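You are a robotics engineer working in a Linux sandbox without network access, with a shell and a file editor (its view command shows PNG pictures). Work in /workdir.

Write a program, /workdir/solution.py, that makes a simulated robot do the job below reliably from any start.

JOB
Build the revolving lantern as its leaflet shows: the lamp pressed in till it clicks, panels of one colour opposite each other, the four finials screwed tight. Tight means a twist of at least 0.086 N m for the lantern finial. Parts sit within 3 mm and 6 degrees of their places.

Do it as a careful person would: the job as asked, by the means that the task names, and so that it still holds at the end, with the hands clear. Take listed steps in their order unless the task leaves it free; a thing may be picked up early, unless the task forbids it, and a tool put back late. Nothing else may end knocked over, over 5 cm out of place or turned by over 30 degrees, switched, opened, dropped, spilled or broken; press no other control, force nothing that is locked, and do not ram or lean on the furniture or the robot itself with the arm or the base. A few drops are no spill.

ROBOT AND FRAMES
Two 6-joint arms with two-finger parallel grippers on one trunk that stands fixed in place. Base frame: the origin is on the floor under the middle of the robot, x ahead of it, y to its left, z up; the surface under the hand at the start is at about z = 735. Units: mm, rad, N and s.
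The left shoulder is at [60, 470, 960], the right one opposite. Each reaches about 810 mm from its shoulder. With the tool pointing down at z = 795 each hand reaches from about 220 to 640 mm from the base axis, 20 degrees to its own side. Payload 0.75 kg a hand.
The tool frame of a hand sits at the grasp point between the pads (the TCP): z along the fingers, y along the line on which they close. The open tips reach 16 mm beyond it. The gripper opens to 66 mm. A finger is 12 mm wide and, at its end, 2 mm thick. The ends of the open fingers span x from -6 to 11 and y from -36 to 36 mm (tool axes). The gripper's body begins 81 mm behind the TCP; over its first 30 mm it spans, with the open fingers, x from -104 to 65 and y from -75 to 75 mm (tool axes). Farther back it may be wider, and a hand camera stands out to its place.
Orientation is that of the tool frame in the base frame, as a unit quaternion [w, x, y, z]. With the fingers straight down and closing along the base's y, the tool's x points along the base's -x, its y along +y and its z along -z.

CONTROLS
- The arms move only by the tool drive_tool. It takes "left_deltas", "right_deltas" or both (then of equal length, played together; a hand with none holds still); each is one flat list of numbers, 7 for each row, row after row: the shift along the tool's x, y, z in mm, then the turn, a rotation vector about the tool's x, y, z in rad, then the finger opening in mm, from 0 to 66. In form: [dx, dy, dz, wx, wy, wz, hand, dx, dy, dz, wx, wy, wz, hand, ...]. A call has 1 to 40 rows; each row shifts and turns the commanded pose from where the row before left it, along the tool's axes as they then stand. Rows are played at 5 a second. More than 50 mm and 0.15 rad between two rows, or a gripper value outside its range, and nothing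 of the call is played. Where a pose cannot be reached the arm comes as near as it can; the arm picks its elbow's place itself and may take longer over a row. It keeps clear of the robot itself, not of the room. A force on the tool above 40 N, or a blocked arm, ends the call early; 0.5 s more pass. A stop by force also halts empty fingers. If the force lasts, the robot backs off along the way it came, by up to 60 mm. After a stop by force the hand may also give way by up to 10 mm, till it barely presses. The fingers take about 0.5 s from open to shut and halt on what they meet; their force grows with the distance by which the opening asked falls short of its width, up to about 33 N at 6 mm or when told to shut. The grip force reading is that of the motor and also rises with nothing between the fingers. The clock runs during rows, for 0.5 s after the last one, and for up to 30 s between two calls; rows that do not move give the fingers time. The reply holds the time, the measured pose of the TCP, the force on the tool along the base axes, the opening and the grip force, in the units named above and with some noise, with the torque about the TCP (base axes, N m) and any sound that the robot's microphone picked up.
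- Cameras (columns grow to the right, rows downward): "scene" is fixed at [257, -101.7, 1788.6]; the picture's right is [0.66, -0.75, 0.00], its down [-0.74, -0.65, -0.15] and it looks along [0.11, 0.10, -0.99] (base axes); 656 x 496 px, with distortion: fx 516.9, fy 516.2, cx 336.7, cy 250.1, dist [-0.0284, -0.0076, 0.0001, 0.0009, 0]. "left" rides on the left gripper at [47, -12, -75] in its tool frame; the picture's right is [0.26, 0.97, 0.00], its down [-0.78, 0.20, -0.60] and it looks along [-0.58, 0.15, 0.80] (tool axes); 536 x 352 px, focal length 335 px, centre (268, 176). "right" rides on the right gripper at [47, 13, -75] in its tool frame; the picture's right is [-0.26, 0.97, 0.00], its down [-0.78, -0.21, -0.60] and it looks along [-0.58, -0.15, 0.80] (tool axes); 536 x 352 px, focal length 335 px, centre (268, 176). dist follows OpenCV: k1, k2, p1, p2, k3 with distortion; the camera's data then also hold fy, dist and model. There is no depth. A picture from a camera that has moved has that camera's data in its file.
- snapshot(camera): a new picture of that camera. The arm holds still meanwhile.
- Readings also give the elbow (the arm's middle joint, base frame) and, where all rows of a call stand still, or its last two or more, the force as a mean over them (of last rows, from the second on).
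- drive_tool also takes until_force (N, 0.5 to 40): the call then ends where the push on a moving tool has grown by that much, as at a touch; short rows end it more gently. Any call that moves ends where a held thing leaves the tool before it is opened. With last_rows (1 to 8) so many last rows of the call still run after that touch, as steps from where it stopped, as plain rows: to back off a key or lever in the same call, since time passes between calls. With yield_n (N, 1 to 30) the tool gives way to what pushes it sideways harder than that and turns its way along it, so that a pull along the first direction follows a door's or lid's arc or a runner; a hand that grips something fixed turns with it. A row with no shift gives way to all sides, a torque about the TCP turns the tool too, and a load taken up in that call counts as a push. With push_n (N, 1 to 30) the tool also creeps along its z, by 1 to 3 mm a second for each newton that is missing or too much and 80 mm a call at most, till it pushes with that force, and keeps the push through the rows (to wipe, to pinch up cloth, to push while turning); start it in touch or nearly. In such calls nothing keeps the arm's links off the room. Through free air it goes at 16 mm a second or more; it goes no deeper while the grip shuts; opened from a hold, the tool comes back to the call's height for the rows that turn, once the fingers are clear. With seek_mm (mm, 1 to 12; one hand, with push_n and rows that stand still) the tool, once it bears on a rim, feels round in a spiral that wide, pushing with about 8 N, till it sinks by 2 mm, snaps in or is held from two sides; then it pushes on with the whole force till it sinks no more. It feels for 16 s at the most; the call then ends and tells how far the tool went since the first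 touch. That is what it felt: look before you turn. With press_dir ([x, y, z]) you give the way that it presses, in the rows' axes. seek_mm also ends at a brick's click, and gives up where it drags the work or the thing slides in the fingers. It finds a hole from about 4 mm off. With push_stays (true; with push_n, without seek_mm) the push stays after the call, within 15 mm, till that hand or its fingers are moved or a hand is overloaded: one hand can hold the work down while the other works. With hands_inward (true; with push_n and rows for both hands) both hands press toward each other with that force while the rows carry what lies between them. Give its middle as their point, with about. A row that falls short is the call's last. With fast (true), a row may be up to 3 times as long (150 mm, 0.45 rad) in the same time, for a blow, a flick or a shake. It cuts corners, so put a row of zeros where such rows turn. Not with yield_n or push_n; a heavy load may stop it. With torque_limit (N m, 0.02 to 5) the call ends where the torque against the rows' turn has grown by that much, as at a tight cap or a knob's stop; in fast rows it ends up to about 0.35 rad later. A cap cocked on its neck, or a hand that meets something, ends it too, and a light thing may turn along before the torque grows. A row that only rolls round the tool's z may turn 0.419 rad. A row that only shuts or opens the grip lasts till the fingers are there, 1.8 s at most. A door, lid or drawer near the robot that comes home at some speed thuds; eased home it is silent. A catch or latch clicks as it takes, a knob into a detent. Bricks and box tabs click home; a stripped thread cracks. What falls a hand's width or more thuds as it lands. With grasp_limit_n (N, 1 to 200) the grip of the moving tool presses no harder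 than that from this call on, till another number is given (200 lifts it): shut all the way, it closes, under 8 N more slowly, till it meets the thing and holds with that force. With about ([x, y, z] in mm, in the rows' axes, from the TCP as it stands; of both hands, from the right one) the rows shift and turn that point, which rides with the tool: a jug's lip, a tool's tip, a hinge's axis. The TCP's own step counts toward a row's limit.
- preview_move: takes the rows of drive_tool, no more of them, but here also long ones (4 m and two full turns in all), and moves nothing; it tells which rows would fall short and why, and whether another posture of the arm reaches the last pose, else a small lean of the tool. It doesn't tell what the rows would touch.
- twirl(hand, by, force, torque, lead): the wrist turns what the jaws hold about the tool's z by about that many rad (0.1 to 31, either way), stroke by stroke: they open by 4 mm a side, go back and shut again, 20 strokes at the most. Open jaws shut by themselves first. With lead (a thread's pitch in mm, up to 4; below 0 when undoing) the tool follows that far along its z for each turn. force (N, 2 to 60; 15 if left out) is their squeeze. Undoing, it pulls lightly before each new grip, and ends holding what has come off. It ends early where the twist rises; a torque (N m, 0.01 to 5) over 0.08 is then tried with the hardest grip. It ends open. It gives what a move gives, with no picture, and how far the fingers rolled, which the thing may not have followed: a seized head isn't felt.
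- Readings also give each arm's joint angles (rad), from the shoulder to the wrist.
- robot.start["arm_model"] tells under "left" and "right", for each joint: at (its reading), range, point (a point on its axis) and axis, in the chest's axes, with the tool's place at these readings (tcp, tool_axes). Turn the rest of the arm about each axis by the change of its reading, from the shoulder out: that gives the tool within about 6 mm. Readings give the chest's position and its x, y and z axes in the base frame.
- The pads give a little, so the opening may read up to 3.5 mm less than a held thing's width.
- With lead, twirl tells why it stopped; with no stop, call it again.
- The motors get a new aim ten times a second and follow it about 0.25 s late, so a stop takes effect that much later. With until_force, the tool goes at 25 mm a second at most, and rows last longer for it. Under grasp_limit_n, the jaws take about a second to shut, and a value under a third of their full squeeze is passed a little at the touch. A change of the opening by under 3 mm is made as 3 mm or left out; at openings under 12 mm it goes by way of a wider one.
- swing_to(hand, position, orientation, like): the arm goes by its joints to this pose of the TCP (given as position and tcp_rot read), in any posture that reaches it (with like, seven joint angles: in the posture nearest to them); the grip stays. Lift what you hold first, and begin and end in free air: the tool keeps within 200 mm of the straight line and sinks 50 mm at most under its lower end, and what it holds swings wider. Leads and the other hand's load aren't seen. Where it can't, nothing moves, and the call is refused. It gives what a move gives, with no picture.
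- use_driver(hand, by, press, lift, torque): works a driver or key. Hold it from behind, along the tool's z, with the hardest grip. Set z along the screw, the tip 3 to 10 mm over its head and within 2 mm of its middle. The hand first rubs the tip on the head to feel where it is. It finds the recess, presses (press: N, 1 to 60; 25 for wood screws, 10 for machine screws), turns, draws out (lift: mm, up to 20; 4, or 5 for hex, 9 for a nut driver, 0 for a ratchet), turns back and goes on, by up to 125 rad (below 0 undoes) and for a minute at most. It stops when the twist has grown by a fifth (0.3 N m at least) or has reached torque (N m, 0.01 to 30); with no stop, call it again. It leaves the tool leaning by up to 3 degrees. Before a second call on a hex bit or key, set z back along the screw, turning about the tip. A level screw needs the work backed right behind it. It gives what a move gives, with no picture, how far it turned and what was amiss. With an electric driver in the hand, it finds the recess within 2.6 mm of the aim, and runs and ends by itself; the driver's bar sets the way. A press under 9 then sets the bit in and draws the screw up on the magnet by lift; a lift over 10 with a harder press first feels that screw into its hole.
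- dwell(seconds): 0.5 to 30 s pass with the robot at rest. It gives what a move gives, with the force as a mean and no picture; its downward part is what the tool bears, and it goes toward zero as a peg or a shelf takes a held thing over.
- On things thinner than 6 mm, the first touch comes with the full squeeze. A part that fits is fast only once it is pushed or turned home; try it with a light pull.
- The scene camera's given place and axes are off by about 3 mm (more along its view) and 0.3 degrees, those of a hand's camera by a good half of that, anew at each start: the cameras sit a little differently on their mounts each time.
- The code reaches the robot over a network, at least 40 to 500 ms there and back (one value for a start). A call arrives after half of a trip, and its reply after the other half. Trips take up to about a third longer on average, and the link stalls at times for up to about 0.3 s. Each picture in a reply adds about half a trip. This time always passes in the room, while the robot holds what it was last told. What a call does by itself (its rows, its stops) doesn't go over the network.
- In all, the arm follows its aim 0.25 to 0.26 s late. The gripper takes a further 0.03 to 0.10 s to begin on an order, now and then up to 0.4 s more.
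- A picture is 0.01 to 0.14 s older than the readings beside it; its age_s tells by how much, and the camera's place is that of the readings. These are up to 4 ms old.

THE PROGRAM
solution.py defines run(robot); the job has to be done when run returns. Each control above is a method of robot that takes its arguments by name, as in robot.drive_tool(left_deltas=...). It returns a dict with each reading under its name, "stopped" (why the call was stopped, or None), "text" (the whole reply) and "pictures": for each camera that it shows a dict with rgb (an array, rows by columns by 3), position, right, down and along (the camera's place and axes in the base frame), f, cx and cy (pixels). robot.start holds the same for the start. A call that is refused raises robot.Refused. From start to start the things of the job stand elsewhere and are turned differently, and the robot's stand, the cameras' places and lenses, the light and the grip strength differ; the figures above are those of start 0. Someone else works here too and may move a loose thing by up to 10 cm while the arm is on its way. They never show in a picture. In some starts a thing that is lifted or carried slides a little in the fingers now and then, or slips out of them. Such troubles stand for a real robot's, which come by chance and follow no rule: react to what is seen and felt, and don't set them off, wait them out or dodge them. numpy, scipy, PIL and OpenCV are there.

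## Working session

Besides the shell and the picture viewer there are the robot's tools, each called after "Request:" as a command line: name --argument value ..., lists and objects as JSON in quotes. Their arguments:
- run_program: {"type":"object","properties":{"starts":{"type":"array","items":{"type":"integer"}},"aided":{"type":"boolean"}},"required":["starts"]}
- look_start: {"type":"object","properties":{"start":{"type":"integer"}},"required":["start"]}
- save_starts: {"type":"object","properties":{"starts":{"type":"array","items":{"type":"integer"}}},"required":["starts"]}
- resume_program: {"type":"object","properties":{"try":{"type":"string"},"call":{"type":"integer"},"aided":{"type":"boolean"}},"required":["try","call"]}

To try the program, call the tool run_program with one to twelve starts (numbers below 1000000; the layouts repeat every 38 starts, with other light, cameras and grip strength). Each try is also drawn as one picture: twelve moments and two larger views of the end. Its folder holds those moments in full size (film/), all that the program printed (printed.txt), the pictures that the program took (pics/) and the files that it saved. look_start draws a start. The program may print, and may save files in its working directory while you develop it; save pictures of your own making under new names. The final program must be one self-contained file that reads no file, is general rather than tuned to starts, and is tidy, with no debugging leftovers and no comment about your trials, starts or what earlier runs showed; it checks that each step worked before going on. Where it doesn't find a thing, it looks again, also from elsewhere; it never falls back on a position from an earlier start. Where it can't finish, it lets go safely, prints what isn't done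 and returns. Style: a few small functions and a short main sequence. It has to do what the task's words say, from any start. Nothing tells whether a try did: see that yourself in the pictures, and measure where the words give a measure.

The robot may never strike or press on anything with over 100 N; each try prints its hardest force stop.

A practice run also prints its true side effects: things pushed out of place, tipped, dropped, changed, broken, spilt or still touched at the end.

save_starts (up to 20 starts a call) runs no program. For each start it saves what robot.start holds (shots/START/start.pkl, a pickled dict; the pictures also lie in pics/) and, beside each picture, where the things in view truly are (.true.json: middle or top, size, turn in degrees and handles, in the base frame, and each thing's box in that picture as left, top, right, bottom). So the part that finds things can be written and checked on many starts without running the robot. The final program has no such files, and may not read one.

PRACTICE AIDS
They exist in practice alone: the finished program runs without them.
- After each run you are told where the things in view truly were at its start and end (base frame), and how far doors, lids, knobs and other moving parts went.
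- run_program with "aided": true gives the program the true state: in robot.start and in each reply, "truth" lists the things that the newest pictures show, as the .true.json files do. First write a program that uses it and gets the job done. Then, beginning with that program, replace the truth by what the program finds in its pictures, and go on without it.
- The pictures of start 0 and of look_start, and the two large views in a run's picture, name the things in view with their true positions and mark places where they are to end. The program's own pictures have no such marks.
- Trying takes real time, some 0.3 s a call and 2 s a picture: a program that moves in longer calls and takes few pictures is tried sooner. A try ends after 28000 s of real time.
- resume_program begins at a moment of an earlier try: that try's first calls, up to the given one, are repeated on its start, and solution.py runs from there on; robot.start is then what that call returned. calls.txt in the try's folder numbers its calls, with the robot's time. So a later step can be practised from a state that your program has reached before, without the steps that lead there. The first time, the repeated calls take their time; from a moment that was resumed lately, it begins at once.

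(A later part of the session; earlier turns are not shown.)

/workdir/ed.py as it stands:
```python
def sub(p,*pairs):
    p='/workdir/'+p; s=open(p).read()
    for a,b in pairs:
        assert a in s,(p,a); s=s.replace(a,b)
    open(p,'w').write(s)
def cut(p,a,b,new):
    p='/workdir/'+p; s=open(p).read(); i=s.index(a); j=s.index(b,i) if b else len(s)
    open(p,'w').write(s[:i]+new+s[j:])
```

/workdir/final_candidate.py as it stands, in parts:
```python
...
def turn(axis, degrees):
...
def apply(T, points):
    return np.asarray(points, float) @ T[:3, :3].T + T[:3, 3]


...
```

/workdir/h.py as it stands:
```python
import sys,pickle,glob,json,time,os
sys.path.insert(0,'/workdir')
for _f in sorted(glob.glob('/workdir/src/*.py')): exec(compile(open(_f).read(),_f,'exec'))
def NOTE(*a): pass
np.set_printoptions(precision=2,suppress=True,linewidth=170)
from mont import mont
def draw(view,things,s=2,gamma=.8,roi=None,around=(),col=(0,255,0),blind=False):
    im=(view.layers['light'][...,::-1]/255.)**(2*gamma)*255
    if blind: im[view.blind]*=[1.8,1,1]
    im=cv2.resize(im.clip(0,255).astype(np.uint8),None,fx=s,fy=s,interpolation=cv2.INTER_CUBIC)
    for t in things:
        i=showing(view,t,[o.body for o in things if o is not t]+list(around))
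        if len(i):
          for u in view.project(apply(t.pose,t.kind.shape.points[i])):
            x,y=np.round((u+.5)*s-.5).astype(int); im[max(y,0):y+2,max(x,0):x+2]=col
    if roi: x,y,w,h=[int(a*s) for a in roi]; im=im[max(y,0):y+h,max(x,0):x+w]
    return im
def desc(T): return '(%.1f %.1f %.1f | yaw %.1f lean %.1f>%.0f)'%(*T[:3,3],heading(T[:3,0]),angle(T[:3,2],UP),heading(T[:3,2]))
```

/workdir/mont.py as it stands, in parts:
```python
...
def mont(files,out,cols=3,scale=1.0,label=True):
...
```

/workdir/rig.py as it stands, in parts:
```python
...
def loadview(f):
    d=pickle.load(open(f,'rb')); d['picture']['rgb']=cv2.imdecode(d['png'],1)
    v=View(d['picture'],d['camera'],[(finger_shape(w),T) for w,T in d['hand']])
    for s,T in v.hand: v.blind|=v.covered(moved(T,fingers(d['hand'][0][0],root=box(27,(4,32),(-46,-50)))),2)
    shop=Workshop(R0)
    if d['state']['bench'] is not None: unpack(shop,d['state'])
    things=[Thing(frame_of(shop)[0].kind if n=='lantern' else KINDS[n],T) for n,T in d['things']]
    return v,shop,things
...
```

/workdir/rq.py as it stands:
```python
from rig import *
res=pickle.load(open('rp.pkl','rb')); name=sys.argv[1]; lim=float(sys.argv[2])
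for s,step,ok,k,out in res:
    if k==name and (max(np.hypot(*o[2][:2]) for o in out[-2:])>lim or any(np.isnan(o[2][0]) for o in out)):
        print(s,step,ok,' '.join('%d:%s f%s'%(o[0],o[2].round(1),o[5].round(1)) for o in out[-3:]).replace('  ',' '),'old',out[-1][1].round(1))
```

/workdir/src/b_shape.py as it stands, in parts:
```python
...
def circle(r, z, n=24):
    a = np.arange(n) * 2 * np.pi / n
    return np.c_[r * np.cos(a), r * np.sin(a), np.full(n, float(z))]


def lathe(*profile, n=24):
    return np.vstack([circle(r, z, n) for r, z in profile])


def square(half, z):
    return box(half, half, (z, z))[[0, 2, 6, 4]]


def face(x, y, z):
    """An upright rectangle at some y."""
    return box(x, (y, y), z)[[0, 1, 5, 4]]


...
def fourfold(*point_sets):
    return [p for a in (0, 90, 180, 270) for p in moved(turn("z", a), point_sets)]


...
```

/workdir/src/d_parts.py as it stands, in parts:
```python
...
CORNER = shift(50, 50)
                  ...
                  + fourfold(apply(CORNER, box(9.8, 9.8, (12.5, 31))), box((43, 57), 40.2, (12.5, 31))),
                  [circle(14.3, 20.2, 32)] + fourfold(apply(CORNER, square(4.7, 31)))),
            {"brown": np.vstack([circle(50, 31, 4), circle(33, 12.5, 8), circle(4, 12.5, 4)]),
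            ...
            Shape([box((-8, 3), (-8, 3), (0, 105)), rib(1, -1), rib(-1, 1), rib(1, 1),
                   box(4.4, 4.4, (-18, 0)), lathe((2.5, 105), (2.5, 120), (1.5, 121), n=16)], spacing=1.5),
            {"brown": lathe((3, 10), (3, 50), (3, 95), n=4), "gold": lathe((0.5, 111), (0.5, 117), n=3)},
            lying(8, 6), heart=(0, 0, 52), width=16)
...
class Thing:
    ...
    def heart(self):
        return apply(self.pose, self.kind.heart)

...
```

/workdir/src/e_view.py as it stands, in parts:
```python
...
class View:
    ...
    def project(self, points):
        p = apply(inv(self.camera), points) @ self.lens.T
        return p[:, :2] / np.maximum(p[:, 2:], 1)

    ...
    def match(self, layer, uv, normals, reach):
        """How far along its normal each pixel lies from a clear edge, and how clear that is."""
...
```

View /workdir/v/a.png

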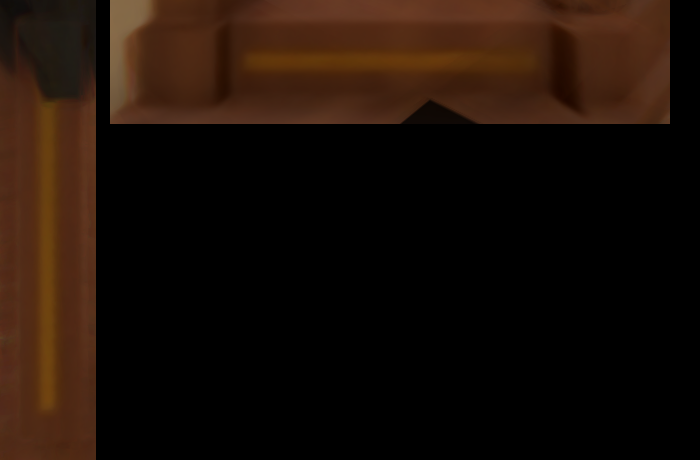

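```bash
cd /workdir && python - <<'E'
import sys; sys.path.insert(0,'/workdir')
from ed import *
sub('src/d_parts.py',("[circle(14.3, 20.2, 32)] + fourfold(apply(CORNER, square(4.7, 31)))),","[circle(14.3, 20.2, 32)] + fourfold(apply(CORNER, square(4.7, 31)), face(36.3, 57, (18.6, 22.6)))),"),
("lathe((2.5, 105), (2.5, 120), (1.5, 121), n=16)], spacing=1.5),","lathe((2.5, 105), (2.5, 120), (1.5, 121), n=16)],\n                  [apply(turn(\"z\", a), face(2, -8, (7.3, 97.7))) for a in (0, -90)], spacing=1.5),"))
E
time python rp.py 30 "[0,2,3,4,5,6,7,8]" "range(5,14)"; python rq.py post 1; python rq.py panel 2.2
```

```text
roof 16 old rms [0.95 1.  ] max 2.4 new rms [1.16 0.92] max 2.9 
    dgrip [0.25 0.52 0.3  1.08 0.57 0.1 ] dbase [1.05 0.29 0.85 0.34 0.22 0.61] found [0.74 0.77] [0.65 0.55]
post 64 old rms [0.55 0.74] max 3.6 new rms [0.26 0.27] max 1.0 
    dgrip [2.13 0.54 0.45 0.33 1.36 0.15] dbase [0.29 0.18 0.22 0.06 0.07 0.06] found [0.78 0.81] [0.45 0.  ]
panel 64 old rms [2.4  2.05] max 7.6 new rms [0.96 1.05] max 6.1 
    dgrip [3.37 0.68 1.09 0.44 2.03 0.2 ] dbase [0.63 0.89 0.47 0.15 0.19 0.32] found [0.87 0.81] [0.4  0.49]
6 6 False 541:[-1.6 -5.4 18.8] f[0.8 0.9] 544:[-8.3 -2.6 24.2] f[0.8 0.9] 549:[-6.4 -1.4 18.7] f[0.8 0.9] old [-3.   0.9 18. ]
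6 6 True 560:[-2.3 -1.1 26.3] f[0.8 0.9] 564:[-0.4 -0.9 17.9] f[0.7 0.9] 567:[1. 0.3 2. ] f[0.7 0.8] old [ 3.   1.9 -1.6]
0 10 True 501:[ -0.1  0.3 109.9] f[0.8 0.9] 504:[ 2.  -0.9 100. ] f[0.8 0.8] 507:[-0.1 -0.8 -0.7] f[0.8 0.8] old [ 0.2 -1.1 -0.4]
0 12 True 579:[ -4.6 -0.9 103.9] f[0.9 0.6] 583:[ -0.2  0.8 100. ] f[0.8 0.8] 586:[2.5 0.6 1.4] f[0.9 0.9] old [-6.2  0.7  0.1]
5 12 True 610:[ 0.2 -1.9 108. ] f[0.9 0.7] 615:[ 2.4 0.6 98. ] f[0.9 0.6] 618:[ 1.1 0.4 -0. ] f[0.9 0.6] old [ 1.3  0.6 -0.3]
8 11 True 644:[ 0.2 -1.5 105.4] f[0.9 0.9] 649:[ 0.2 0.2 98.3] f[0.9 0.9] 652:[-1.2 -5.9 -0.6] f[0.5 0.7] old [ 0.2 -4.   0.5]
real	3m53.670s
user	7m18.469s
sys	0m15.295s
```

```bash
cd /workdir && cat > t12.py <<'E'
from rig import *
import re
ims=[]
for f in sorted(glob.glob('runs/030_start*/log.txt')):
    for l in open(f):
        m=re.match(r'\[(\d+) \d+s\] NOTE left finial ([\d.]+)',l)
        if m and .2<float(m[2])<.45:
            v,shop,th=loadview(f[:-7]+'v/%04d_bfinial.pkl'%int(m[1])); u=v.project(th[0].heart[None])[0]; x,y=np.clip(u-45,0,np.array(v.size)-90).astype(int)
            a=draw(v,th,3,roi=(x,y,90,90)); cv2.putText(a,f[14]+' '+m[1]+' '+m[2],(3,14),0,.5,(0,255,0),1)
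            ims+=[a,cv2.resize((v.layers['gold'][y:y+90,x:x+90]*4).astype(np.uint8),None,fx=3,fy=3)]
mont(ims[:18],'v/a.png',6)
E
python t12.py
```

```text
(no output)
```

View /workdir/v/a.png

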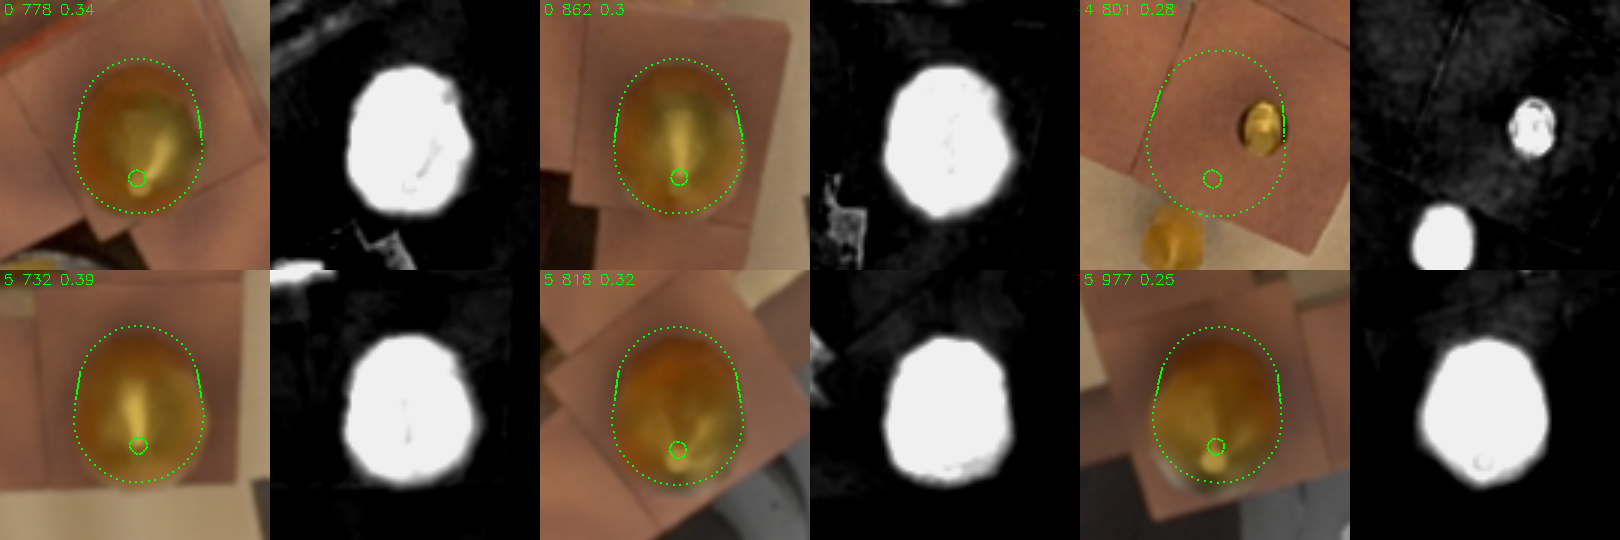

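```bash
cd /workdir && for s in 0 2 3 4 5 6 7 8; do grep -m4 -E "search v[0-9]+ (racks|base)" runs/030_start$s/log.txt | awk '{printf "%s %s %s %s %s %s | ", $5,$6,$7,$10,$11,$15}'; echo; done; for s in 4 8; do awk '/> pick/{n++} /slipped/{print "slip at lift",n}' runs/030_start$s/log.txt; done; awk '/> pick/{n++} /slipped/{print "slip at lift",n}' runs/027_start*/log.txt;  grep -h -B7 -A6 -E "TROUBLE the (lamp|fingers missed)" runs/030_start[083]/log.txt | grep -v "^--" | cut -c1-150
```

```text
racks 0.63 0.42 (318.7 52.3 1.0 | racks 0.60 0.42 (318.7 48.2 2.0 | base 0.67 0.38 (435.6 -64.2 12.0 | base 0.57 0.37 (437.7 -60.0 8.0 | 
racks 0.67 0.44 (368.2 47.2 0.0 | racks 0.65 0.44 (368.2 47.2 0.0 | base 0.69 0.39 (551.8 -13.7 64.0 | base 0.68 0.38 (551.8 -13.7 64.0 | 
racks 0.63 0.46 (361.2 40.0 0.0 | racks 0.58 0.46 (361.2 40.0 0.0 | base 0.71 0.42 (508.9 -124.2 4.0 | base 0.68 0.41 (508.9 -124.2 4.0 | 
racks 0.64 0.42 (411.9 105.6 -1.0 | racks 0.58 0.40 (410.1 105.6 -1.0 | base 0.71 0.37 (516.7 32.6 0.0 | base 0.67 0.36 (516.7 32.6 0.0 | 
racks 0.62 0.43 (366.0 36.0 0.0 | racks 0.61 0.43 (366.0 36.0 0.0 | base 0.64 0.39 (537.7 -28.3 72.0 | base 0.52 0.37 (537.7 -28.3 72.0 | 
racks 0.65 0.50 (360.2 26.0 1.0 | racks 0.62 0.50 (361.6 23.2 2.0 | base 0.68 0.46 (526.0 -87.5 4.0 | base 0.68 0.46 (527.5 -87.5 4.0 | 
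racks 0.60 0.41 (330.8 105.4 -2.0 | racks 0.59 0.41 (330.8 105.4 -2.0 | base 0.69 0.39 (493.3 4.8 0.0 | base 0.69 0.38 (493.3 4.8 0.0 | 
racks 0.68 0.39 (405.0 94.7 0.0 | racks 0.62 0.39 (405.0 94.7 0.0 | base 0.71 0.43 (586.3 -14.6 28.0 | base 0.71 0.42 (586.3 -14.6 28.0 | 
slip at lift 10
slip at lift 14
slip at lift 11
[116 247s]   search v116 lamp 0.71 0.52 0.42 0.41 (385.3 168.0 758.0 | yaw -112.0 lean 90.0>-112)
[116 247s]   fit v116 lamp 0.75 (386.0 167.6 757.8 | yaw 77.9 lean 90.4>-114) d[ 0.1 -0.1 -0.4]
[116 247s] > next_move  lamp[377. 147. 758.]
[116 247s] < next_move (G(right [356.7  80.8 764.8] tilt54 w9), (386.1 -615.5 749.0 | yaw -90.0 lean 90.0>-90)) cpu3
[116 247s] > pick  lamp[377. 147. 758.] G(right [356.7  80.8 764.8] tilt54 w9)
[118 256s]   fit v118 lamp 0.67 (383.3 169.0 759.4 | yaw -104.8 lean 89.8>-113) d[-2.3  1.3  1.8]
[126 267s] ! pick the fingers missed the lamp
[126 267s] NOTE TROUBLE the fingers missed the lamp [7.2, 5.3, -2.9]
[128 271s]   search v128 lantern 0.76 0.35 0.34 0.34 (343.2 -214.6 743.3 | yaw 0.0 lean 0.0>0)
[128 271s]   fit v128 lantern 0.81 (343.4 -214.4 743.3 | yaw 1.7 lean 0.2>-92) d[ 0.2  0.1 -0.1]
[130 273s]   search v130 lamp 0.75 0.61 0.54 0.54 (387.7 166.5 758.0 | yaw -120.0 lean 90.0>-120)
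[130 273s]   fit v130 lamp 0.79 (388.4 166.5 757.7 | yaw 32.4 lean 90.2>-121) d[ 0.5  0.1 -0.4]
[130 273s] > next_move  lamp[377. 148. 758.]
[130 273s] < next_move (G(right [348.9  87.  769.2] tilt32 w9), (367.1 -626.5 749.0 | yaw -30.0 lean 90.0>-30)) cpu32
[106 208s]   fit v106 finial 0.70 (443.0 -368.5 745.3 | yaw 127.3 lean 89.6>121) d[-0.2  0.   1.4]
[106 208s] > next_move  finial[ 438. -361.  745.]
[106 208s] < next_move (G(right [ 440.1 -363.6  757.9] tilt15 w18), (401.6 -615.8 744.3 | yaw -30.0 lean 90.0>-30)) cpu10
[106 208s] > pick  finial[ 438. -361.  745.] G(right [ 440.1 -363.6  757.9] tilt15 w18)
[108 224s]   fit v108 finial 0.81 (441.8 -367.8 746.1 | yaw 132.3 lean 89.4>121) d[-1.3  0.6  0.8]
[115 232s]   >> drive_tool {'stopped': 'stopped in row 1 (right hand): the force on the tool passed its limit at 40 N (the readings are from after the
[116 233s] ! pick the fingers missed the finial
[116 233s] NOTE TROUBLE the fingers missed the finial [-0.8, -0.1, -3.8]
[118 236s]   search v118 lantern 0.79 0.35 0.35 0.35 (363.5 -215.7 744.4 | yaw 0.0 lean 0.0>0)
[118 236s]   fit v118 lantern 0.95 (363.1 -215.3 744.5 | yaw 0.1 lean 0.1>96) d[-0.4  0.5  0.1]
[120 240s]   search v120 lamp 0.60 0.36 0.33 0.27 (407.1 -419.4 735.0 | yaw 0.0 lean 0.0>0)
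[120 240s]   fit v120 lamp 0.66 (407.4 -418.3 735.6 | yaw 5.8 lean 0.7>-74) d[0.4 0.8 0.5]
[120 240s] > next_move  lamp[ 407. -419.  758.]
[120 240s] < next_move None cpu0
[107 208s]   search v107 lamp 0.77 0.35 0.31 0.28 (446.9 -49.0 758.0 | yaw -32.0 lean 90.0>-32)
[107 208s]   fit v107 lamp 0.76 (446.4 -49.6 757.9 | yaw -51.3 lean 89.8>-30) d[-0.1  0.  -0.1]
[107 208s] > next_move  lamp[465. -61. 758.]
[107 208s] < next_move (G(right [465.5 -60.6 763.9] tilt0 w28), (395.3 -441.8 749.0 | yaw 15.0 lean 90.0>15)) cpu0
[107 208s] > pick  lamp[465. -61. 758.] G(right [465.5 -60.6 763.9] tilt0 w28)
[109 212s]   fit v109 lamp 0.01 (447.1 -49.9 757.9 | yaw -47.8 lean 89.7>-30) d[ 0.7 -0.4  0.1]
[109 212s] ! pick the lamp isn't where it was
[109 212s] NOTE TROUBLE the lamp isn't where it was [-2.6, -2.3, 1.4]
[111 215s]   search v111 lantern 0.81 0.38 0.36 0.35 (420.5 -204.7 744.7 | yaw 0.0 lean 0.0>0)
[111 215s]   fit v111 lantern 0.86 (421.0 -205.0 744.9 | yaw 0.1 lean 0.1>86) d[ 0.6 -0.3  0.1]
[113 218s]   search v113 lamp 0.00 0.00 0.00 0.00 (435.9 -90.2 744.0 | yaw 0.0 lean 0.0>0)
[113 218s]   fit v113 lamp 0.03 (443.4 -48.0 757.8 | yaw -91.0 lean 89.9>-30) d[-3.   1.5 -0.1]
[115 222s]   search v115 lamp 0.62 0.33 0.28 0.27 (533.0 -94.9 758.0 | yaw -8.0 lean 90.0>-8)
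[117 227s]   search v117 lamp 0.70 0.51 0.40 0.37 (531.7 -95.6 758.0 | yaw -8.0 lean 90.0>-8)
```

```bash
cd /workdir && wc -l src/*.py && cat src/a_geom.py src/b_shape.py src/c_kin.py
```

```text
   70 src/a_geom.py
  103 src/b_shape.py
   82 src/c_kin.py
  114 src/d_parts.py
  233 src/e_view.py
  150 src/f_arm.py
  193 src/g_world.py
  119 src/h_survey.py
  250 src/i_handle.py
   66 src/j_pass.py
  153 src/k_fit.py
   53 src/l_screw.py
  151 src/m_main.py
 1737 total
import contextlib
import functools
import itertools
import math
from dataclasses import dataclass

import cv2
import numpy as np
from scipy.optimize import least_squares
from scipy.spatial import ConvexHull
from scipy.spatial.transform import Rotation

UP = np.array([0.0, 0.0, 1.0])


# ---------------------------------------------------------------- poses (4 x 4, mm)

def unit(v):
    v = np.asarray(v, float)
    return v / (np.linalg.norm(v, axis=-1, keepdims=True) + 1e-12)


def pose(position=(0, 0, 0), rotation=np.eye(3)):
    T = np.eye(4)
    T[:3, :3], T[:3, 3] = rotation, position
    return T


def shift(x=0.0, y=0.0, z=0.0):
    return pose((x, y, z))


def turn(axis, degrees):
    i = "xyz".index(axis)
    j, k = (i + 1) % 3, (i + 2) % 3
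    T = np.eye(4)
    T[j, j] = T[k, k] = np.cos(np.radians(degrees))
    T[k, j] = np.sin(np.radians(degrees))
    T[j, k] = -T[k, j]
    return T


def inv(T):
    return pose(-T[:3, :3].T @ T[:3, 3], T[:3, :3].T)


def apply(T, points):
    return np.asarray(points, float) @ T[:3, :3].T + T[:3, 3]


def nudged(T, step):
    """T shifted by step[:3] and turned about its own origin by step[3:], along the outer axes."""
    return pose(T[:3, 3] + step[:3], cv2.Rodrigues(np.array(step[3:], float))[0] @ T[:3, :3])


def gap(A, B):
    """The step that nudges A to B."""
    return np.r_[B[:3, 3] - A[:3, 3], Rotation.from_matrix(B[:3, :3] @ A[:3, :3].T).as_rotvec()]


def heading(v):
    return np.degrees(np.arctan2(v[1], v[0]))


def wrap(degrees, period=360.0):
    return (degrees + period / 2) % period - period / 2


def angle(a, b):
    return np.degrees(np.arccos(np.clip(unit(a) @ unit(b), -1, 1)))


# ---------------------------------------------------------------- shapes

def box(x, y, z):
    """Corners of a box; each side is a (from, to) pair or a half width."""
    return np.array(list(itertools.product(*[s if np.ndim(s) else (-s, s) for s in (x, y, z)])), float)


def circle(r, z, n=24):
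    a = np.arange(n) * 2 * np.pi / n
    return np.c_[r * np.cos(a), r * np.sin(a), np.full(n, float(z))]


def lathe(*profile, n=24):
    return np.vstack([circle(r, z, n) for r, z in profile])


def square(half, z):
    return box(half, half, (z, z))[[0, 2, 6, 4]]


def face(x, y, z):
    """An upright rectangle at some y."""
    return box(x, (y, y), z)[[0, 1, 5, 4]]


def moved(T, point_sets):
    return [apply(T, p) for p in point_sets]


def fourfold(*point_sets):
    return [p for a in (0, 90, 180, 270) for p in moved(turn("z", a), point_sets)]


class Shape:
    """Convex solids and closed lines drawn on them, with sample points on all their edges."""

    def __init__(self, solids, lines=(), spacing=2.0):
        hulls = [ConvexHull(s) for s in solids]
        faces = [np.unique(h.equations.round(5), axis=0) for h in hulls]
        self.solids = [s[h.vertices] for s, h in zip(solids, hulls)]
        self.corners, self.lines = np.vstack(self.solids), list(lines)
        self.middle = (self.corners.min(0) + self.corners.max(0)) / 2
        self.radius = np.linalg.norm(self.corners - self.middle, axis=1).max()
        self.planes = np.vstack(faces)
        self.first = np.cumsum([0] + [len(f) for f in faces[:-1]])
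        edges = [e for h in hulls for e in self.hull_edges(h)]
        edges += [(a, b, UP, UP) for line in lines for a, b in zip(line, np.roll(line, 1, 0))]
        rows = []
        for a, b, n1, n2 in edges:
            n, along = max(1, round(np.linalg.norm(b - a) / spacing)), unit(b - a)
            rows += [(a + (b - a) * (i + 0.5) / n, along, n1, n2) for i in range(n)]
        points, along, n1, n2 = np.array(rows).transpose(1, 0, 2)
        bend = (n1 * n2).sum(1)
        filled = sum(self.depth(points + 0.1 * d) < 0 for d in (n1 - n2, n2 - n1, n1 + n2))
        keep = (bend > 0.5) | (filled % 2 == 0)
        self.points, self.along, self.n1, self.n2 = points[keep], along[keep], n1[keep], n2[keep]
        self.smooth = ((bend > 0.75) & (bend < 0.99999))[keep]
        self.sparse = self.points[np.unique((self.points / 5).round(), axis=0, return_index=True)[1]]

    @staticmethod
    def hull_edges(hull):
        for i, (corners, others) in enumerate(zip(hull.simplices, hull.neighbors)):
            for k, j in enumerate(others):
                n1, n2 = hull.equations[i, :3], hull.equations[j, :3]
                if i < j and n1 @ n2 < 0.9999:
                    yield (*hull.points[np.delete(corners, k)], n1, n2)

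    def depth(self, points):
        """About how far each point lies outside the shape; below 0 inside it."""
        d = self.planes[:, :3] @ points.T + self.planes[:, 3:]
        return np.min([faces.max(0) for faces in np.split(d, self.first[1:])], axis=0)

    def hides(self, points, eye):
        """Which of the points the shape hides from the eye."""
        outside = points @ self.planes[:, :3].T + self.planes[:, 3] + 0.05
        rate = (eye - points) @ self.planes[:, :3].T + 1e-9
        at = -outside / rate
        enter = np.maximum.reduceat(np.where(rate < 0, at, 0), self.first, axis=1)
        leave = np.minimum.reduceat(np.where(rate > 0, at, 1), self.first, axis=1)
        return (np.maximum(enter, 0) < np.minimum(leave, 1)).any(1)

    def outline(self, eye):
        """Indices of the edge samples that show from the eye."""
        ray = eye - self.points
        grazed = (ray * self.n1).sum(1) * (ray * self.n2).sum(1) < 0
        index = np.flatnonzero(~self.smooth | grazed)
        return index[~self.hides(self.points[index], eye)]


def clearance(shape, at, others, enough=30.0):
    """Least distance, up to `enough`, from a shape at a pose to other (shape, pose) pairs."""
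    least = enough
    for other, there in others:
        T = inv(there) @ at
        if np.linalg.norm(apply(T, shape.middle) - other.middle) < shape.radius + other.radius + enough:
            for a, b, move in ((shape, other, T), (other, shape, inv(T))):
                points = apply(move, a.sparse)
                near = (points > b.corners.min(0) - enough) & (points < b.corners.max(0) + enough)
                if near.all(1).any():
                    least = min(least, b.depth(points[near.all(1)]).min())
    return least


# ---------------------------------------------------------------- the arms' geometry

SHOULDER = {"left": np.array([60.0, 470.0, 960.0]), "right": np.array([60.0, -470.0, 960.0])}
UPPER_ARM, FOREARM, HAND = np.array([60.0, 0.0, 300.0]), 300.0, 199.7
LOWEST = np.array([-1.5, -0.9, 0.45, -2.6, 0.13, -3.0])
HIGHEST = np.array([1.5, 1.2, 2.7, 2.6, 2.05, 3.0])
JOINT_AXES = (2, 1, 1, 2, 1, 2)


def links(side, q):
    """The frames of the six joints, then that of the tool."""
    steps = [SHOULDER[side], (0, 0, 0), UPPER_ARM, (0, 0, FOREARM), (0, 0, 0), (0, 0, 0)]
    frames, T = [], np.eye(4)
    for step, axis, a in zip(steps, JOINT_AXES, np.degrees(q)):
        T = T @ pose(step) @ turn("xyz"[axis], a)
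        frames.append(T)
    return frames + [T @ shift(z=HAND)]


def tool_at(side, q):
    return links(side, q)[-1]


def joints_for(side, T):
    """Joint angles for a tool pose; out of reach, those of the outstretched arm."""
    w = T[:3, 3] - HAND * T[:3, 2] - SHOULDER[side]
    upper, lean, far = np.linalg.norm(UPPER_ARM), math.atan2(UPPER_ARM[0], UPPER_ARM[2]), np.linalg.norm(w)
    bend = math.acos(min(1, (far ** 2 - upper ** 2 - FOREARM ** 2) / (2 * upper * FOREARM)))
    waist, elbow = math.atan2(w[1], w[0]), bend + lean
    shoulder = math.atan2(math.hypot(w[0], w[1]), w[2]) - math.asin(FOREARM * math.sin(bend) / far) - lean
    R = (turn("z", math.degrees(waist)) @ turn("y", math.degrees(shoulder + elbow)))[:3, :3].T @ T[:3, :3]
    return np.array([waist, shoulder, elbow, math.atan2(R[1, 2], R[0, 2]),
                     math.acos(min(1, R[2, 2])), math.atan2(R[2, 1], -R[2, 0])])


def lag(side, q, direction):
    """How far a command must lead the joints, against weight and friction, to bring them to q."""
    frames, load = links(side, q), np.zeros(6)
    for link, point, newtons in ((1, (20, 0, 200), 7.8), (2, (0, 0, 190), 7.4), (5, (-8, 0, 80), 8.3)):
        for j in range(link + 1):
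            lever = (apply(frames[link], point) - frames[j][:3, 3]) / 1000
            load[j] += frames[j][:3, JOINT_AXES[j]] @ (-lever[1] * newtons, lever[0] * newtons, 0)
    sag = load * (0, 0.175, 0.095, 0.6, 0.4, 0) + (0, 0, 0, 0, 0.12, 0)
    friction = np.abs(load) * (0, 0.098, 0.11, 0, 0, 0) + (0.28, 0, 0, 0.12, 0.1, 0.28)
    return np.radians(friction * direction - sag)


def pointing(point, bearing, tilt=0.0, roll=0.0):
    """A tool pose: fingers down and the camera facing `bearing`, then tilted that way and rolled."""
    return pose(point) @ turn("z", bearing) @ turn("x", roll) @ turn("y", 180 - tilt)


def fingers(opening, tip=box(6.3, (0, 2.2), (16, 16)), root=box(27, (0, 25), (-46, -81))):
    finger = np.vstack([tip, root]) + (0, opening / 2, 0)
    return [finger, finger * (1, -1, 1)]


@functools.cache
def finger_shape(opening):
    """The fingers as their own camera sees them."""
    return Shape(fingers(opening, box((-3, 8), (0.5, 2.7), (17, 17)), box(20, (7, 28), (-46, -81))), spacing=50)


@functools.cache
def gripper_shape(side, opening):
    camera = box((20, 66), 11, (-97, -70)) + (0, MOUNT[side][1, 3], 0)
    return Shape(fingers(opening) + [camera, box(24, 75, (-101, -80)), box((-25, 37), 35, (-140, -98)),
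                                     box((-104, -25), 24, (-145, -107)), box(40, 40, (-235, -140))], spacing=4)


FOREARM_SHAPE = Shape([box(32, 36, (-20, FOREARM))], spacing=10)
PLATFORM = Shape([box((-300, 186), 620, (-100, 0))], spacing=12), shift(z=842)


def nominal_mount(sign):
    right, along = unit([0.2557 * sign, 0.9668, 0]), unit([-0.5768, 0.1524 * sign, 0.8025])
    return pose((47.2, -12.4 * sign, -75.8), Rotation.from_matrix(np.c_[right, np.cross(along, right), along]).as_matrix())


MOUNT = {"left": nominal_mount(1), "right": nominal_mount(-1)}
```

```bash
cd /workdir && cat src/d_parts.py src/e_view.py
```

```text
# ---------------------------------------------------------------- the kit

TABLE_Z, BOARD_Z = 735.0, 744.0
BOARD = box((-74, 546), (-369, 180), (-9, 0))
POST_HOLDERS = [shift(0, 50 * k, 20) @ turn("z", -90) for k in range(4)]
PANEL_HOLDERS = [shift(102.5 + 48 * k, 90.2, 0) @ turn("z", 90) for k in range(4)]
LEAFLET = np.array([(x, y, z) for y in (-315, 125) for x, z in ((340, 0), (546, 0), (546, 260), (480, 260))], float)
CORNER = shift(50, 50)
TABLE = Shape([box((200, 1000), 900, (-60, 0))], spacing=500), shift(z=TABLE_Z)


def lying(height, step, lean=90):
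    return [shift(z=height) @ turn("z", a) @ turn("y", lean) for a in range(0, 360, step)]


def standing(*yaws):
    return [turn("z", a) for a in yaws]


def rib(x, y):
    """The corner of a post that stands beside its grooves, which flare at the top."""
    return np.vstack([box((2.99 if x > y else g, 8), (2.99 if y > x else g, 8), z) * (x, y, 1)
                      for g, z in ((2.1, (0, 101)), (3.5, (105, 105)))])


@dataclass(eq=False)
class Kind:
    """A sort of part: its shape, its colour marks and the poses in which it rests on a top."""
    name: str
    shape: Shape
    marks: dict
    rests: list
    layer: str = "light"
    heart: tuple = (0, 0, 0)
    width: float = 0.0
    squeeze: float = 200.0


BASE = Kind("base",
            Shape([box(65, 65, (2.3, 10)), box(57, 57, (0, 12.5)), lathe((19.2, 12.5), (19.2, 20.2), n=32)]
                  + fourfold(apply(CORNER, box(9.8, 9.8, (12.5, 31))), box((43, 57), 40.2, (12.5, 31))),
                  [circle(14.3, 20.2, 32)] + fourfold(apply(CORNER, square(4.7, 31)), face(36.3, 57, (18.6, 22.6)))),
            {"brown": np.vstack([circle(50, 31, 4), circle(33, 12.5, 8), circle(4, 12.5, 4)]),
             "gold": circle(16.7, 20.2, 12)},
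            standing(*range(0, 90, 4)), heart=(0, 0, 22), width=14)
ROOF = Kind("roof",
            Shape(fourfold(box((35, 65), (35, 65), (0, 8)), box((40, 65), 35, (0, 8)))
                  + [box(40, 5, (0, 8)), box(5, 40, (0, 8)), lathe((12.5, 8), (7.5, 15)),
                     lathe((7.5, 15), (7.5, 20)), lathe((10, 20), (12, 22), (12, 30), (10, 32))],
                  fourfold(apply(CORNER, circle(3.3, 8, 12)))),
            {"brown": np.vstack([circle(52, 8, 12), square(58, 8)]), "gold": lathe((5, 30), (5, 15), n=4)},
            standing(*range(0, 90, 4)), heart=(0, 0, 25), width=24)
DRUM = Kind("drum",
            Shape([lathe((27, 0), (27, 62), n=48), lathe((6, 61), (6, 68))], [circle(2.7, 68, 16)]),
            {"bright": lathe((12, 62), (20, 62), n=12), "gold": circle(4.4, 68, 4)},
            standing(0), heart=(0, 0, 48), width=54, squeeze=6)
LAMP = Kind("lamp",
            Shape([lathe((13, 0), (14, 1), (14, 36), (13, 37)), lathe((7, 37), (9, 47), (2.7, 60.5), n=16),
                   lathe((1.35, 60.5), (1.35, 93), (0.3, 97), n=12), lathe((4.7, 83.5), (4.7, 86.5), n=16)],
                  spacing=1.5),
            {"white": lathe((7, 7), (7, 18), (7, 30), n=4), "gold": lathe((2, 45), (2, 52), n=4)},
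            standing(0) + lying(14, 8), heart=(0, 0, 22), width=28)
FINIAL = Kind("finial",
              Shape([lathe((9.2, 0), (9.2, 14.4), (6.4, 18.8), (1.1, 25), n=20)], spacing=1),
              {"gold": lathe((6, 3), (6, 12), (2, 19), n=6)},
              standing(0) + lying(9, 15) + lying(16.3, 30, 128), "gold", heart=(0, 0, 9), width=18.2)
POST = Kind("post",
            Shape([box((-8, 3), (-8, 3), (0, 105)), rib(1, -1), rib(-1, 1), rib(1, 1),
                   box(4.4, 4.4, (-18, 0)), lathe((2.5, 105), (2.5, 120), (1.5, 121), n=16)],
                  [apply(turn("z", a), face(2, -8, (7.3, 97.7))) for a in (0, -90)], spacing=1.5),
            {"brown": lathe((3, 10), (3, 50), (3, 95), n=4), "gold": lathe((0.5, 111), (0.5, 117), n=3)},
            lying(8, 6), heart=(0, 0, 52), width=16)
PANEL = Kind("panel",
             Shape([box(46.5, 1.5, (0, 103))], [face(39.6, y, (6.9, 96)) for y in (-1.5, 1.5)]),
             {"vivid": np.vstack([box(x, (0, 0), (15, 88))[[0, 1, 4, 5]] for x in (10, 32)])},
             [T @ turn("z", 90) for T in lying(1.5, 6)[:30]], heart=(0, 0, 51.5), width=3)
HOLDERS = [box(16, (50 * k - 16, 50 * k + 16), (0, 20)) for k in range(4)]
HOLDERS += [apply(T, box(55, 6.5, (0, 17.5))) for T in PANEL_HOLDERS]
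RACKED = [(POST, T) for T in POST_HOLDERS[::-1]] + [(PANEL, T) for T in PANEL_HOLDERS]
BENCH = Kind("work board", Shape([BOARD, LEAFLET] + HOLDERS, spacing=5), {}, [])
TOWER = Shape([box(65, 65, (0, 170))], spacing=5)
RACKS = Kind("racks",
             Shape([BOARD] + HOLDERS + [apply(T, box(8, 8, (0, 105))) for T in POST_HOLDERS]
                   + [apply(T, PANEL.shape.corners) for T in PANEL_HOLDERS], spacing=5),
             {"brown": np.vstack([apply(T, POST.marks["brown"]) for T in POST_HOLDERS]),
              "vivid": np.vstack([apply(T, PANEL.marks["vivid"]) for T in PANEL_HOLDERS]),
              "wood": np.array([(x, y, 0) for x in (-66, 150, 300) for y in (-361, -200, 172)], float)},
             standing(*np.arange(-8, 8.1, 1)))


@dataclass(eq=False)
class Thing:
    kind: Kind
    pose: np.ndarray
    seat: np.ndarray = None
    red: bool = False

    @property
    def body(self):
        return self.kind.shape, self.pose

    @property
    def heart(self):
        return apply(self.pose, self.kind.heart)

    @property
    def solids(self):
        return moved(self.pose, self.kind.shape.solids)

    @property
    def upright(self):
        return angle(self.pose[:3, 2], UP) < 25


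# ---------------------------------------------------------------- pictures

def ramp(x, low, high):
    return np.clip((x - low) / (high - low), 0, 1)


def camera_of(picture):
    axes = np.c_[picture["right"], picture["down"], picture["along"]]
    return pose(picture["position"], Rotation.from_matrix(axes).as_matrix())


class View:
    """A picture, prepared for finding edges and colours, with the place of its camera."""

    def __init__(self, picture, camera, hand=()):
        self.camera, self.hand = camera, list(hand)
        self.lens = np.array([[picture["f"], 0, picture["cx"] - 0.5],
                              [0, picture.get("fy", picture["f"]), picture["cy"] - 0.5], [0, 0, 1]])
        rgb = cv2.undistort(picture["rgb"], self.lens, np.array(picture.get("dist", [0.0] * 5))).astype(np.float32)
        red, green, blue = np.log(cv2.GaussianBlur(rgb, (0, 0), 0.8) + 6).transpose(2, 0, 1)
        gold = ramp(green - blue, 0.5, 0.9)
        white = ramp(red - blue, 0.45, 0.3) * ramp(green, 4.2, 4.5)
        self.colours = {"gold": gold, "white": white, "bright": np.maximum(gold, white),
                        "brown": ramp(red - green, 0.28, 0.4) * (1 - gold),
                        "vivid": np.maximum(gold, ramp(red - green, 0.7, 0.9)),
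                        "wood": ramp(red - green, 0.4, 0.3) * ramp(green - blue, 0.15, 0.25) * (1 - gold)}
        self.layers = {"light": cv2.GaussianBlur(np.sqrt(rgb * 255), (0, 0), 0.6),
                       "gold": np.dstack([60 * ramp(green - blue, 0.35, 0.95)] * 3)}
        grey = (red < 4.45) & (np.abs(red - blue) < 0.36) & (red - green < 0.22)
        grey = cv2.morphologyEx(grey.astype(np.uint8), cv2.MORPH_OPEN, np.ones((7, 7)))
        self.blind = cv2.dilate(grey, np.ones((7, 7))) > 0
        self.size = self.blind.shape[::-1]
        self.edge_maps = {}

    def project(self, points):
        p = apply(inv(self.camera), points) @ self.lens.T
        return p[:, :2] / np.maximum(p[:, 2:], 1)

    def covered(self, solids, border=3):
        """The pixels that convex solids take up."""
        mask = np.zeros(self.blind.shape, np.uint8)
        for solid in solids:
            if apply(inv(self.camera), solid)[:, 2].min() > 1:
                hull = cv2.convexHull(self.project(solid).round().clip(-30000, 30000).astype(np.int32))
                cv2.fillConvexPoly(mask, hull, 1)
        return cv2.dilate(mask, np.ones((2 * border + 1,) * 2)) > 0

    def sees(self, points):
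        uv = self.project(points).round().astype(int)
        inside = (uv > 2).all(1) & (uv < np.array(self.size) - 3).all(1)
        in_hand = np.linalg.norm(points - self.camera[:3, 3], axis=1) < 112
        inside[inside] = in_hand[inside] | ~self.blind[uv[inside, 1], uv[inside, 0]]
        return inside

    def normals(self, points, along):
        t = unit(self.project(points + 0.1 * along) - self.project(points))
        return np.c_[-t[:, 1], t[:, 0]]

    def edges(self, layer):
        """For each of twelve directions, a map of where the picture changes along it."""
        if layer not in self.edge_maps:
            gx, gy = (cv2.Sobel(self.layers[layer], -1, *d) / 8 for d in ((1, 0), (0, 1)))
            slopes = [np.linalg.norm(gx * math.cos(a) + gy * math.sin(a), axis=2)
                      for a in np.arange(12) * np.pi / 12]
            self.edge_maps[layer] = [cv2.GaussianBlur(ramp(slopes[k] - slopes[k - 6], 1, 9), (0, 0), 1.2)
                                     for k in range(12)]
        return self.edge_maps[layer]

    def slopes(self, layer, uv, normals, steps):
        """How fast the picture changes across each edge, at half-pixel steps along its normal."""
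        profile, steps = 0, np.r_[steps[0] - 0.5, steps, steps[-1] + 0.5]
        for aside in (-1, 0, 1):
            at = uv[:, None] + aside * normals[:, None, ::-1] * (1, -1) + steps[:, None] * normals[:, None]
            profile += cv2.remap(self.layers[layer], at.astype(np.float32), None, cv2.INTER_LINEAR,
                                 borderMode=cv2.BORDER_REPLICATE) / 3
        return np.linalg.norm(profile[:, 2:] - profile[:, :-2], axis=2)

    def match(self, layer, uv, normals, reach):
        """How far along its normal each pixel lies from a clear edge, and how clear that is."""
        steps = np.arange(-reach - 0.5, reach + 0.51, 0.5)
        slope = self.slopes(layer, uv, normals, steps)
        before, here, after = slope[:, :-2], slope[:, 1:-1], slope[:, 2:]
        nearness = np.exp(-0.5 * (steps[1:-1] / (0.6 * reach)) ** 2)
        merit = ((here >= after) & (here > before)) * np.minimum(here, 25) * nearness
        best = np.arange(len(uv)), merit.argmax(1)
        vertex = 0.25 * (before - after)[best] / np.minimum((before - 2 * here + after)[best], -1e-6)
        weight = ramp(here[best], 3, 13) * (merit[best] > 0)
        return np.where(weight > 0, steps[1:-1][best[1]] + vertex, 0), weight

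    def trace(self, thing, index):
        """Pixels and normals of a thing's edge samples, the samples, and how their pixels move with them."""
        shape = thing.kind.shape
        points = apply(thing.pose, shape.points[index])
        normals = self.normals(points, shape.along[index] @ thing.pose[:3, :3].T)
        p = apply(inv(self.camera), points)
        gradients = np.c_[normals, -(normals * p[:, :2]).sum(1) / p[:, 2]] * self.lens[0, 0] / p[:, 2:]
        return self.project(points), normals, points, gradients @ self.camera[:3, :3].T


def search(view, kind, rests, centre, span, known=()):
    """Slide the kind in each of its rests over a level area, leaving out what the known solids cover.

    Gives (score, pose) pairs, best first.
    """
    pitch = np.linalg.norm(centre - view.camera[:3, 3]) / view.lens[0, 0]
    half = (np.ones(2) * span / pitch).astype(int)
    size = tuple(2 * half + 1)
    hidden = view.blind | view.covered(known)
    maps = {name: np.where(hidden, 0.25, m).astype(np.float32)
            for name, m in [*enumerate(view.edges(kind.layer)), *view.colours.items()]}
    to_pixels = view.lens @ inv(view.camera)[:3]

    def mean(names, points):
        total = np.zeros(size[::-1], np.float32)
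        for name, point in zip(names, points):
            H = to_pixels @ np.array([[pitch, 0, 0, 0], [0, pitch, 0, 0], [*point - pitch * np.r_[half, 0], 1]]).T
            total += cv2.warpPerspective(maps[name], H, size, flags=cv2.WARP_INVERSE_MAP, borderValue=0.25)
        return total / len(points)

    scores, rests = [], [shift(*-apply(rest, kind.heart)[:2]) @ rest for rest in rests]
    for rest in rests:
        T = pose(centre) @ rest
        index = kind.shape.outline(apply(inv(T), view.camera[:3, 3]))
        index = index[np.linspace(0, len(index) - 1, 60 + int(kind.shape.radius)).astype(int)]
        points = apply(T, kind.shape.points[index])
        normals = view.normals(points, kind.shape.along[index] @ T[:3, :3].T)
        score = mean(np.round(heading(normals.T) / 15).astype(int) % 12, points)
        for colour, marks in kind.marks.items():
            score *= mean([colour] * len(marks), apply(T, marks)) ** (1 / len(kind.marks))
        scores.append(np.sqrt(score))
    best, which = np.max(scores, 0), np.argmax(scores, 0)
    peaks = np.argwhere(best == cv2.dilate(best, np.ones((5, 5))))
    peaks = sorted(map(tuple, peaks), key=lambda p: -best[p])[:40]
    return [(best[p], pose(centre + pitch * np.r_[p[::-1] - half, 0]) @ rests[which[p]]) for p in peaks]


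def leverage(frame, points, gradients):
    """How much the pixels move as the points shift along, and turn about, the frame's axes."""
    gradients = gradients @ frame[:3, :3]
    return np.c_[gradients, np.cross(apply(inv(frame), points), gradients)]


def stepped(T, frame, step):
    return frame @ nudged(np.eye(4), step) @ inv(frame) @ T


def traces(views, free, shown):
    """For each thing in each view: its edge samples' pixels and normals, and how they move with all poses."""
    for (v, t), index in shown.items():
        uv, normals, points, gradients = views[v].trace(free[t][0], index)
        moves = np.zeros((len(uv), len(free), 6))
        moves[:, t] = leverage(free[t][1], points, gradients)
        if v:
            moves[:, -1] -= leverage(free[-1][1], points, gradients)
        yield v, t, uv, normals, moves.reshape(len(uv), -1)


def rough_fit(views, free, shown, slack):
    """The steps, within the slack, after which most edge samples meet edges of the views."""
    few = {key: index[np.linspace(0, len(index) - 1, min(len(index), 130)).astype(int)] for key, index in shown.items()}
    edges, moves = zip(*[(views[v].slopes(free[t][0].kind.layer, uv, normals, np.arange(-60, 60.1, 0.5)), moves)
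                         for v, t, uv, normals, moves in traces(views, free, few)])
    edges, moves = ramp(np.vstack(edges), 2, 11), (2 * np.vstack(moves) * slack).astype(np.float32)
    random, best = np.random.default_rng(0), np.zeros((1, len(slack)))
    for spread, blur in ((1, 5), (0.5, 4), (0.3, 3), (0.2, 2), (0.12, 1.5), (0.06, 1)):
        for _ in free:
            x = best[random.integers(len(best), size=3000)] + spread * random.normal(size=(3000, len(slack)))
            x = np.vstack([best, x]).astype(np.float32)
            near = cv2.GaussianBlur(edges, (0, 0), blur, sigmaY=0.01) - cv2.blur(edges, (31, 1)) / 2
            score = near[np.arange(len(edges)), (x @ moves.T + 120.5).astype(int).clip(0, 240)].mean(1)
            best = x[np.argsort(0.006 / len(few) * (x ** 2).sum(1) - score)[:60]]
    return best[0] * slack


def refine(views, free, around=(), reaches=(4, 3, 3, 2, 2, 1.5, 1.5)):
    """Fit poses to the edges in the views. The cameras of all views but the first ride on the last thing.

    `free` lists (thing, frame, slack): how far (mm, degrees) the thing may be off along the frame's axes.
    Gives for each thing the share of its edges that were found, and the weight matrix of the fit.
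    """
    things = [thing for thing, _, _ in free]
    starts, riders = [thing.pose for thing in things], [inv(things[-1].pose) @ view.camera for view in views[1:]]
    slack = np.concatenate([np.r_[s[:3], np.radians(s[3:])] for _, _, s in free])

    def place(x):
        for (thing, frame, _), start, step in zip(free, starts, x.reshape(-1, 6)):
            thing.pose = stepped(start, frame, step)
        for view, rider in zip(views[1:], riders):
            view.camera = things[-1].pose @ rider

    def visible():
        shown = {(v, t): showing(view, thing, [other.body for other in things if other is not thing] + [*around])
                 for v, view in enumerate(views) for t, thing in enumerate(things[:-1] if v else things)}
        return {key: index for key, index in shown.items() if len(index) > 5}

    shown = visible()
    x = rough_fit(views, free, shown, slack) if shown else 0 * slack
    place(x)
    for round_, reach in enumerate(reaches):
        normal, pull, found = np.diag(slack ** -2), -x / slack ** 2, np.zeros((len(things), 2))
        shown = shown if round_ % 4 else visible()
        for v, t, uv, normals, moves in traces(views, free, shown):
            miss, weight = views[v].match(things[t].kind.layer, uv, normals, reach)
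            found[t] += (weight * (np.abs(miss) < 1)).sum(), len(uv)
            weight = weight / (1 + (miss / (0.4 * reach)) ** 2) / (1 + len(uv) / 150)
            normal += moves.T @ (moves * weight[:, None])
            pull += moves.T @ (weight * miss)
        x = x + np.linalg.solve(normal, pull)
        place(x)
    return found[:, 0] / (found[:, 1] + 5), normal


def best_fit(view, thing, frame, slack, around=(), drops=(0,)):
    """The best of the fits that begin with the thing lowered by one of the drops: its share of edges, its pose."""
    fits = []
    for drop in drops:
        trial = Thing(thing.kind, shift(z=-drop) @ thing.pose)
        found, _ = refine([view], [(trial, frame, slack)], around)
        fits.append((found[0] - 0.005 * abs(drop), trial.pose))
    return max(fits, key=lambda fit: fit[0])


def showing(view, thing, others):
    """Indices of the thing's edge samples that the view shows."""
    eye, shape = view.camera[:3, 3], thing.kind.shape
    index = shape.outline(apply(inv(thing.pose), eye))
    index = index[view.sees(apply(thing.pose, shape.points[index]))]
    for other, at in view.hand + others:
        if len(index):
            index = index[~other.hides(apply(inv(at) @ thing.pose, shape.points[index]), apply(inv(at), eye))]
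    return index
```

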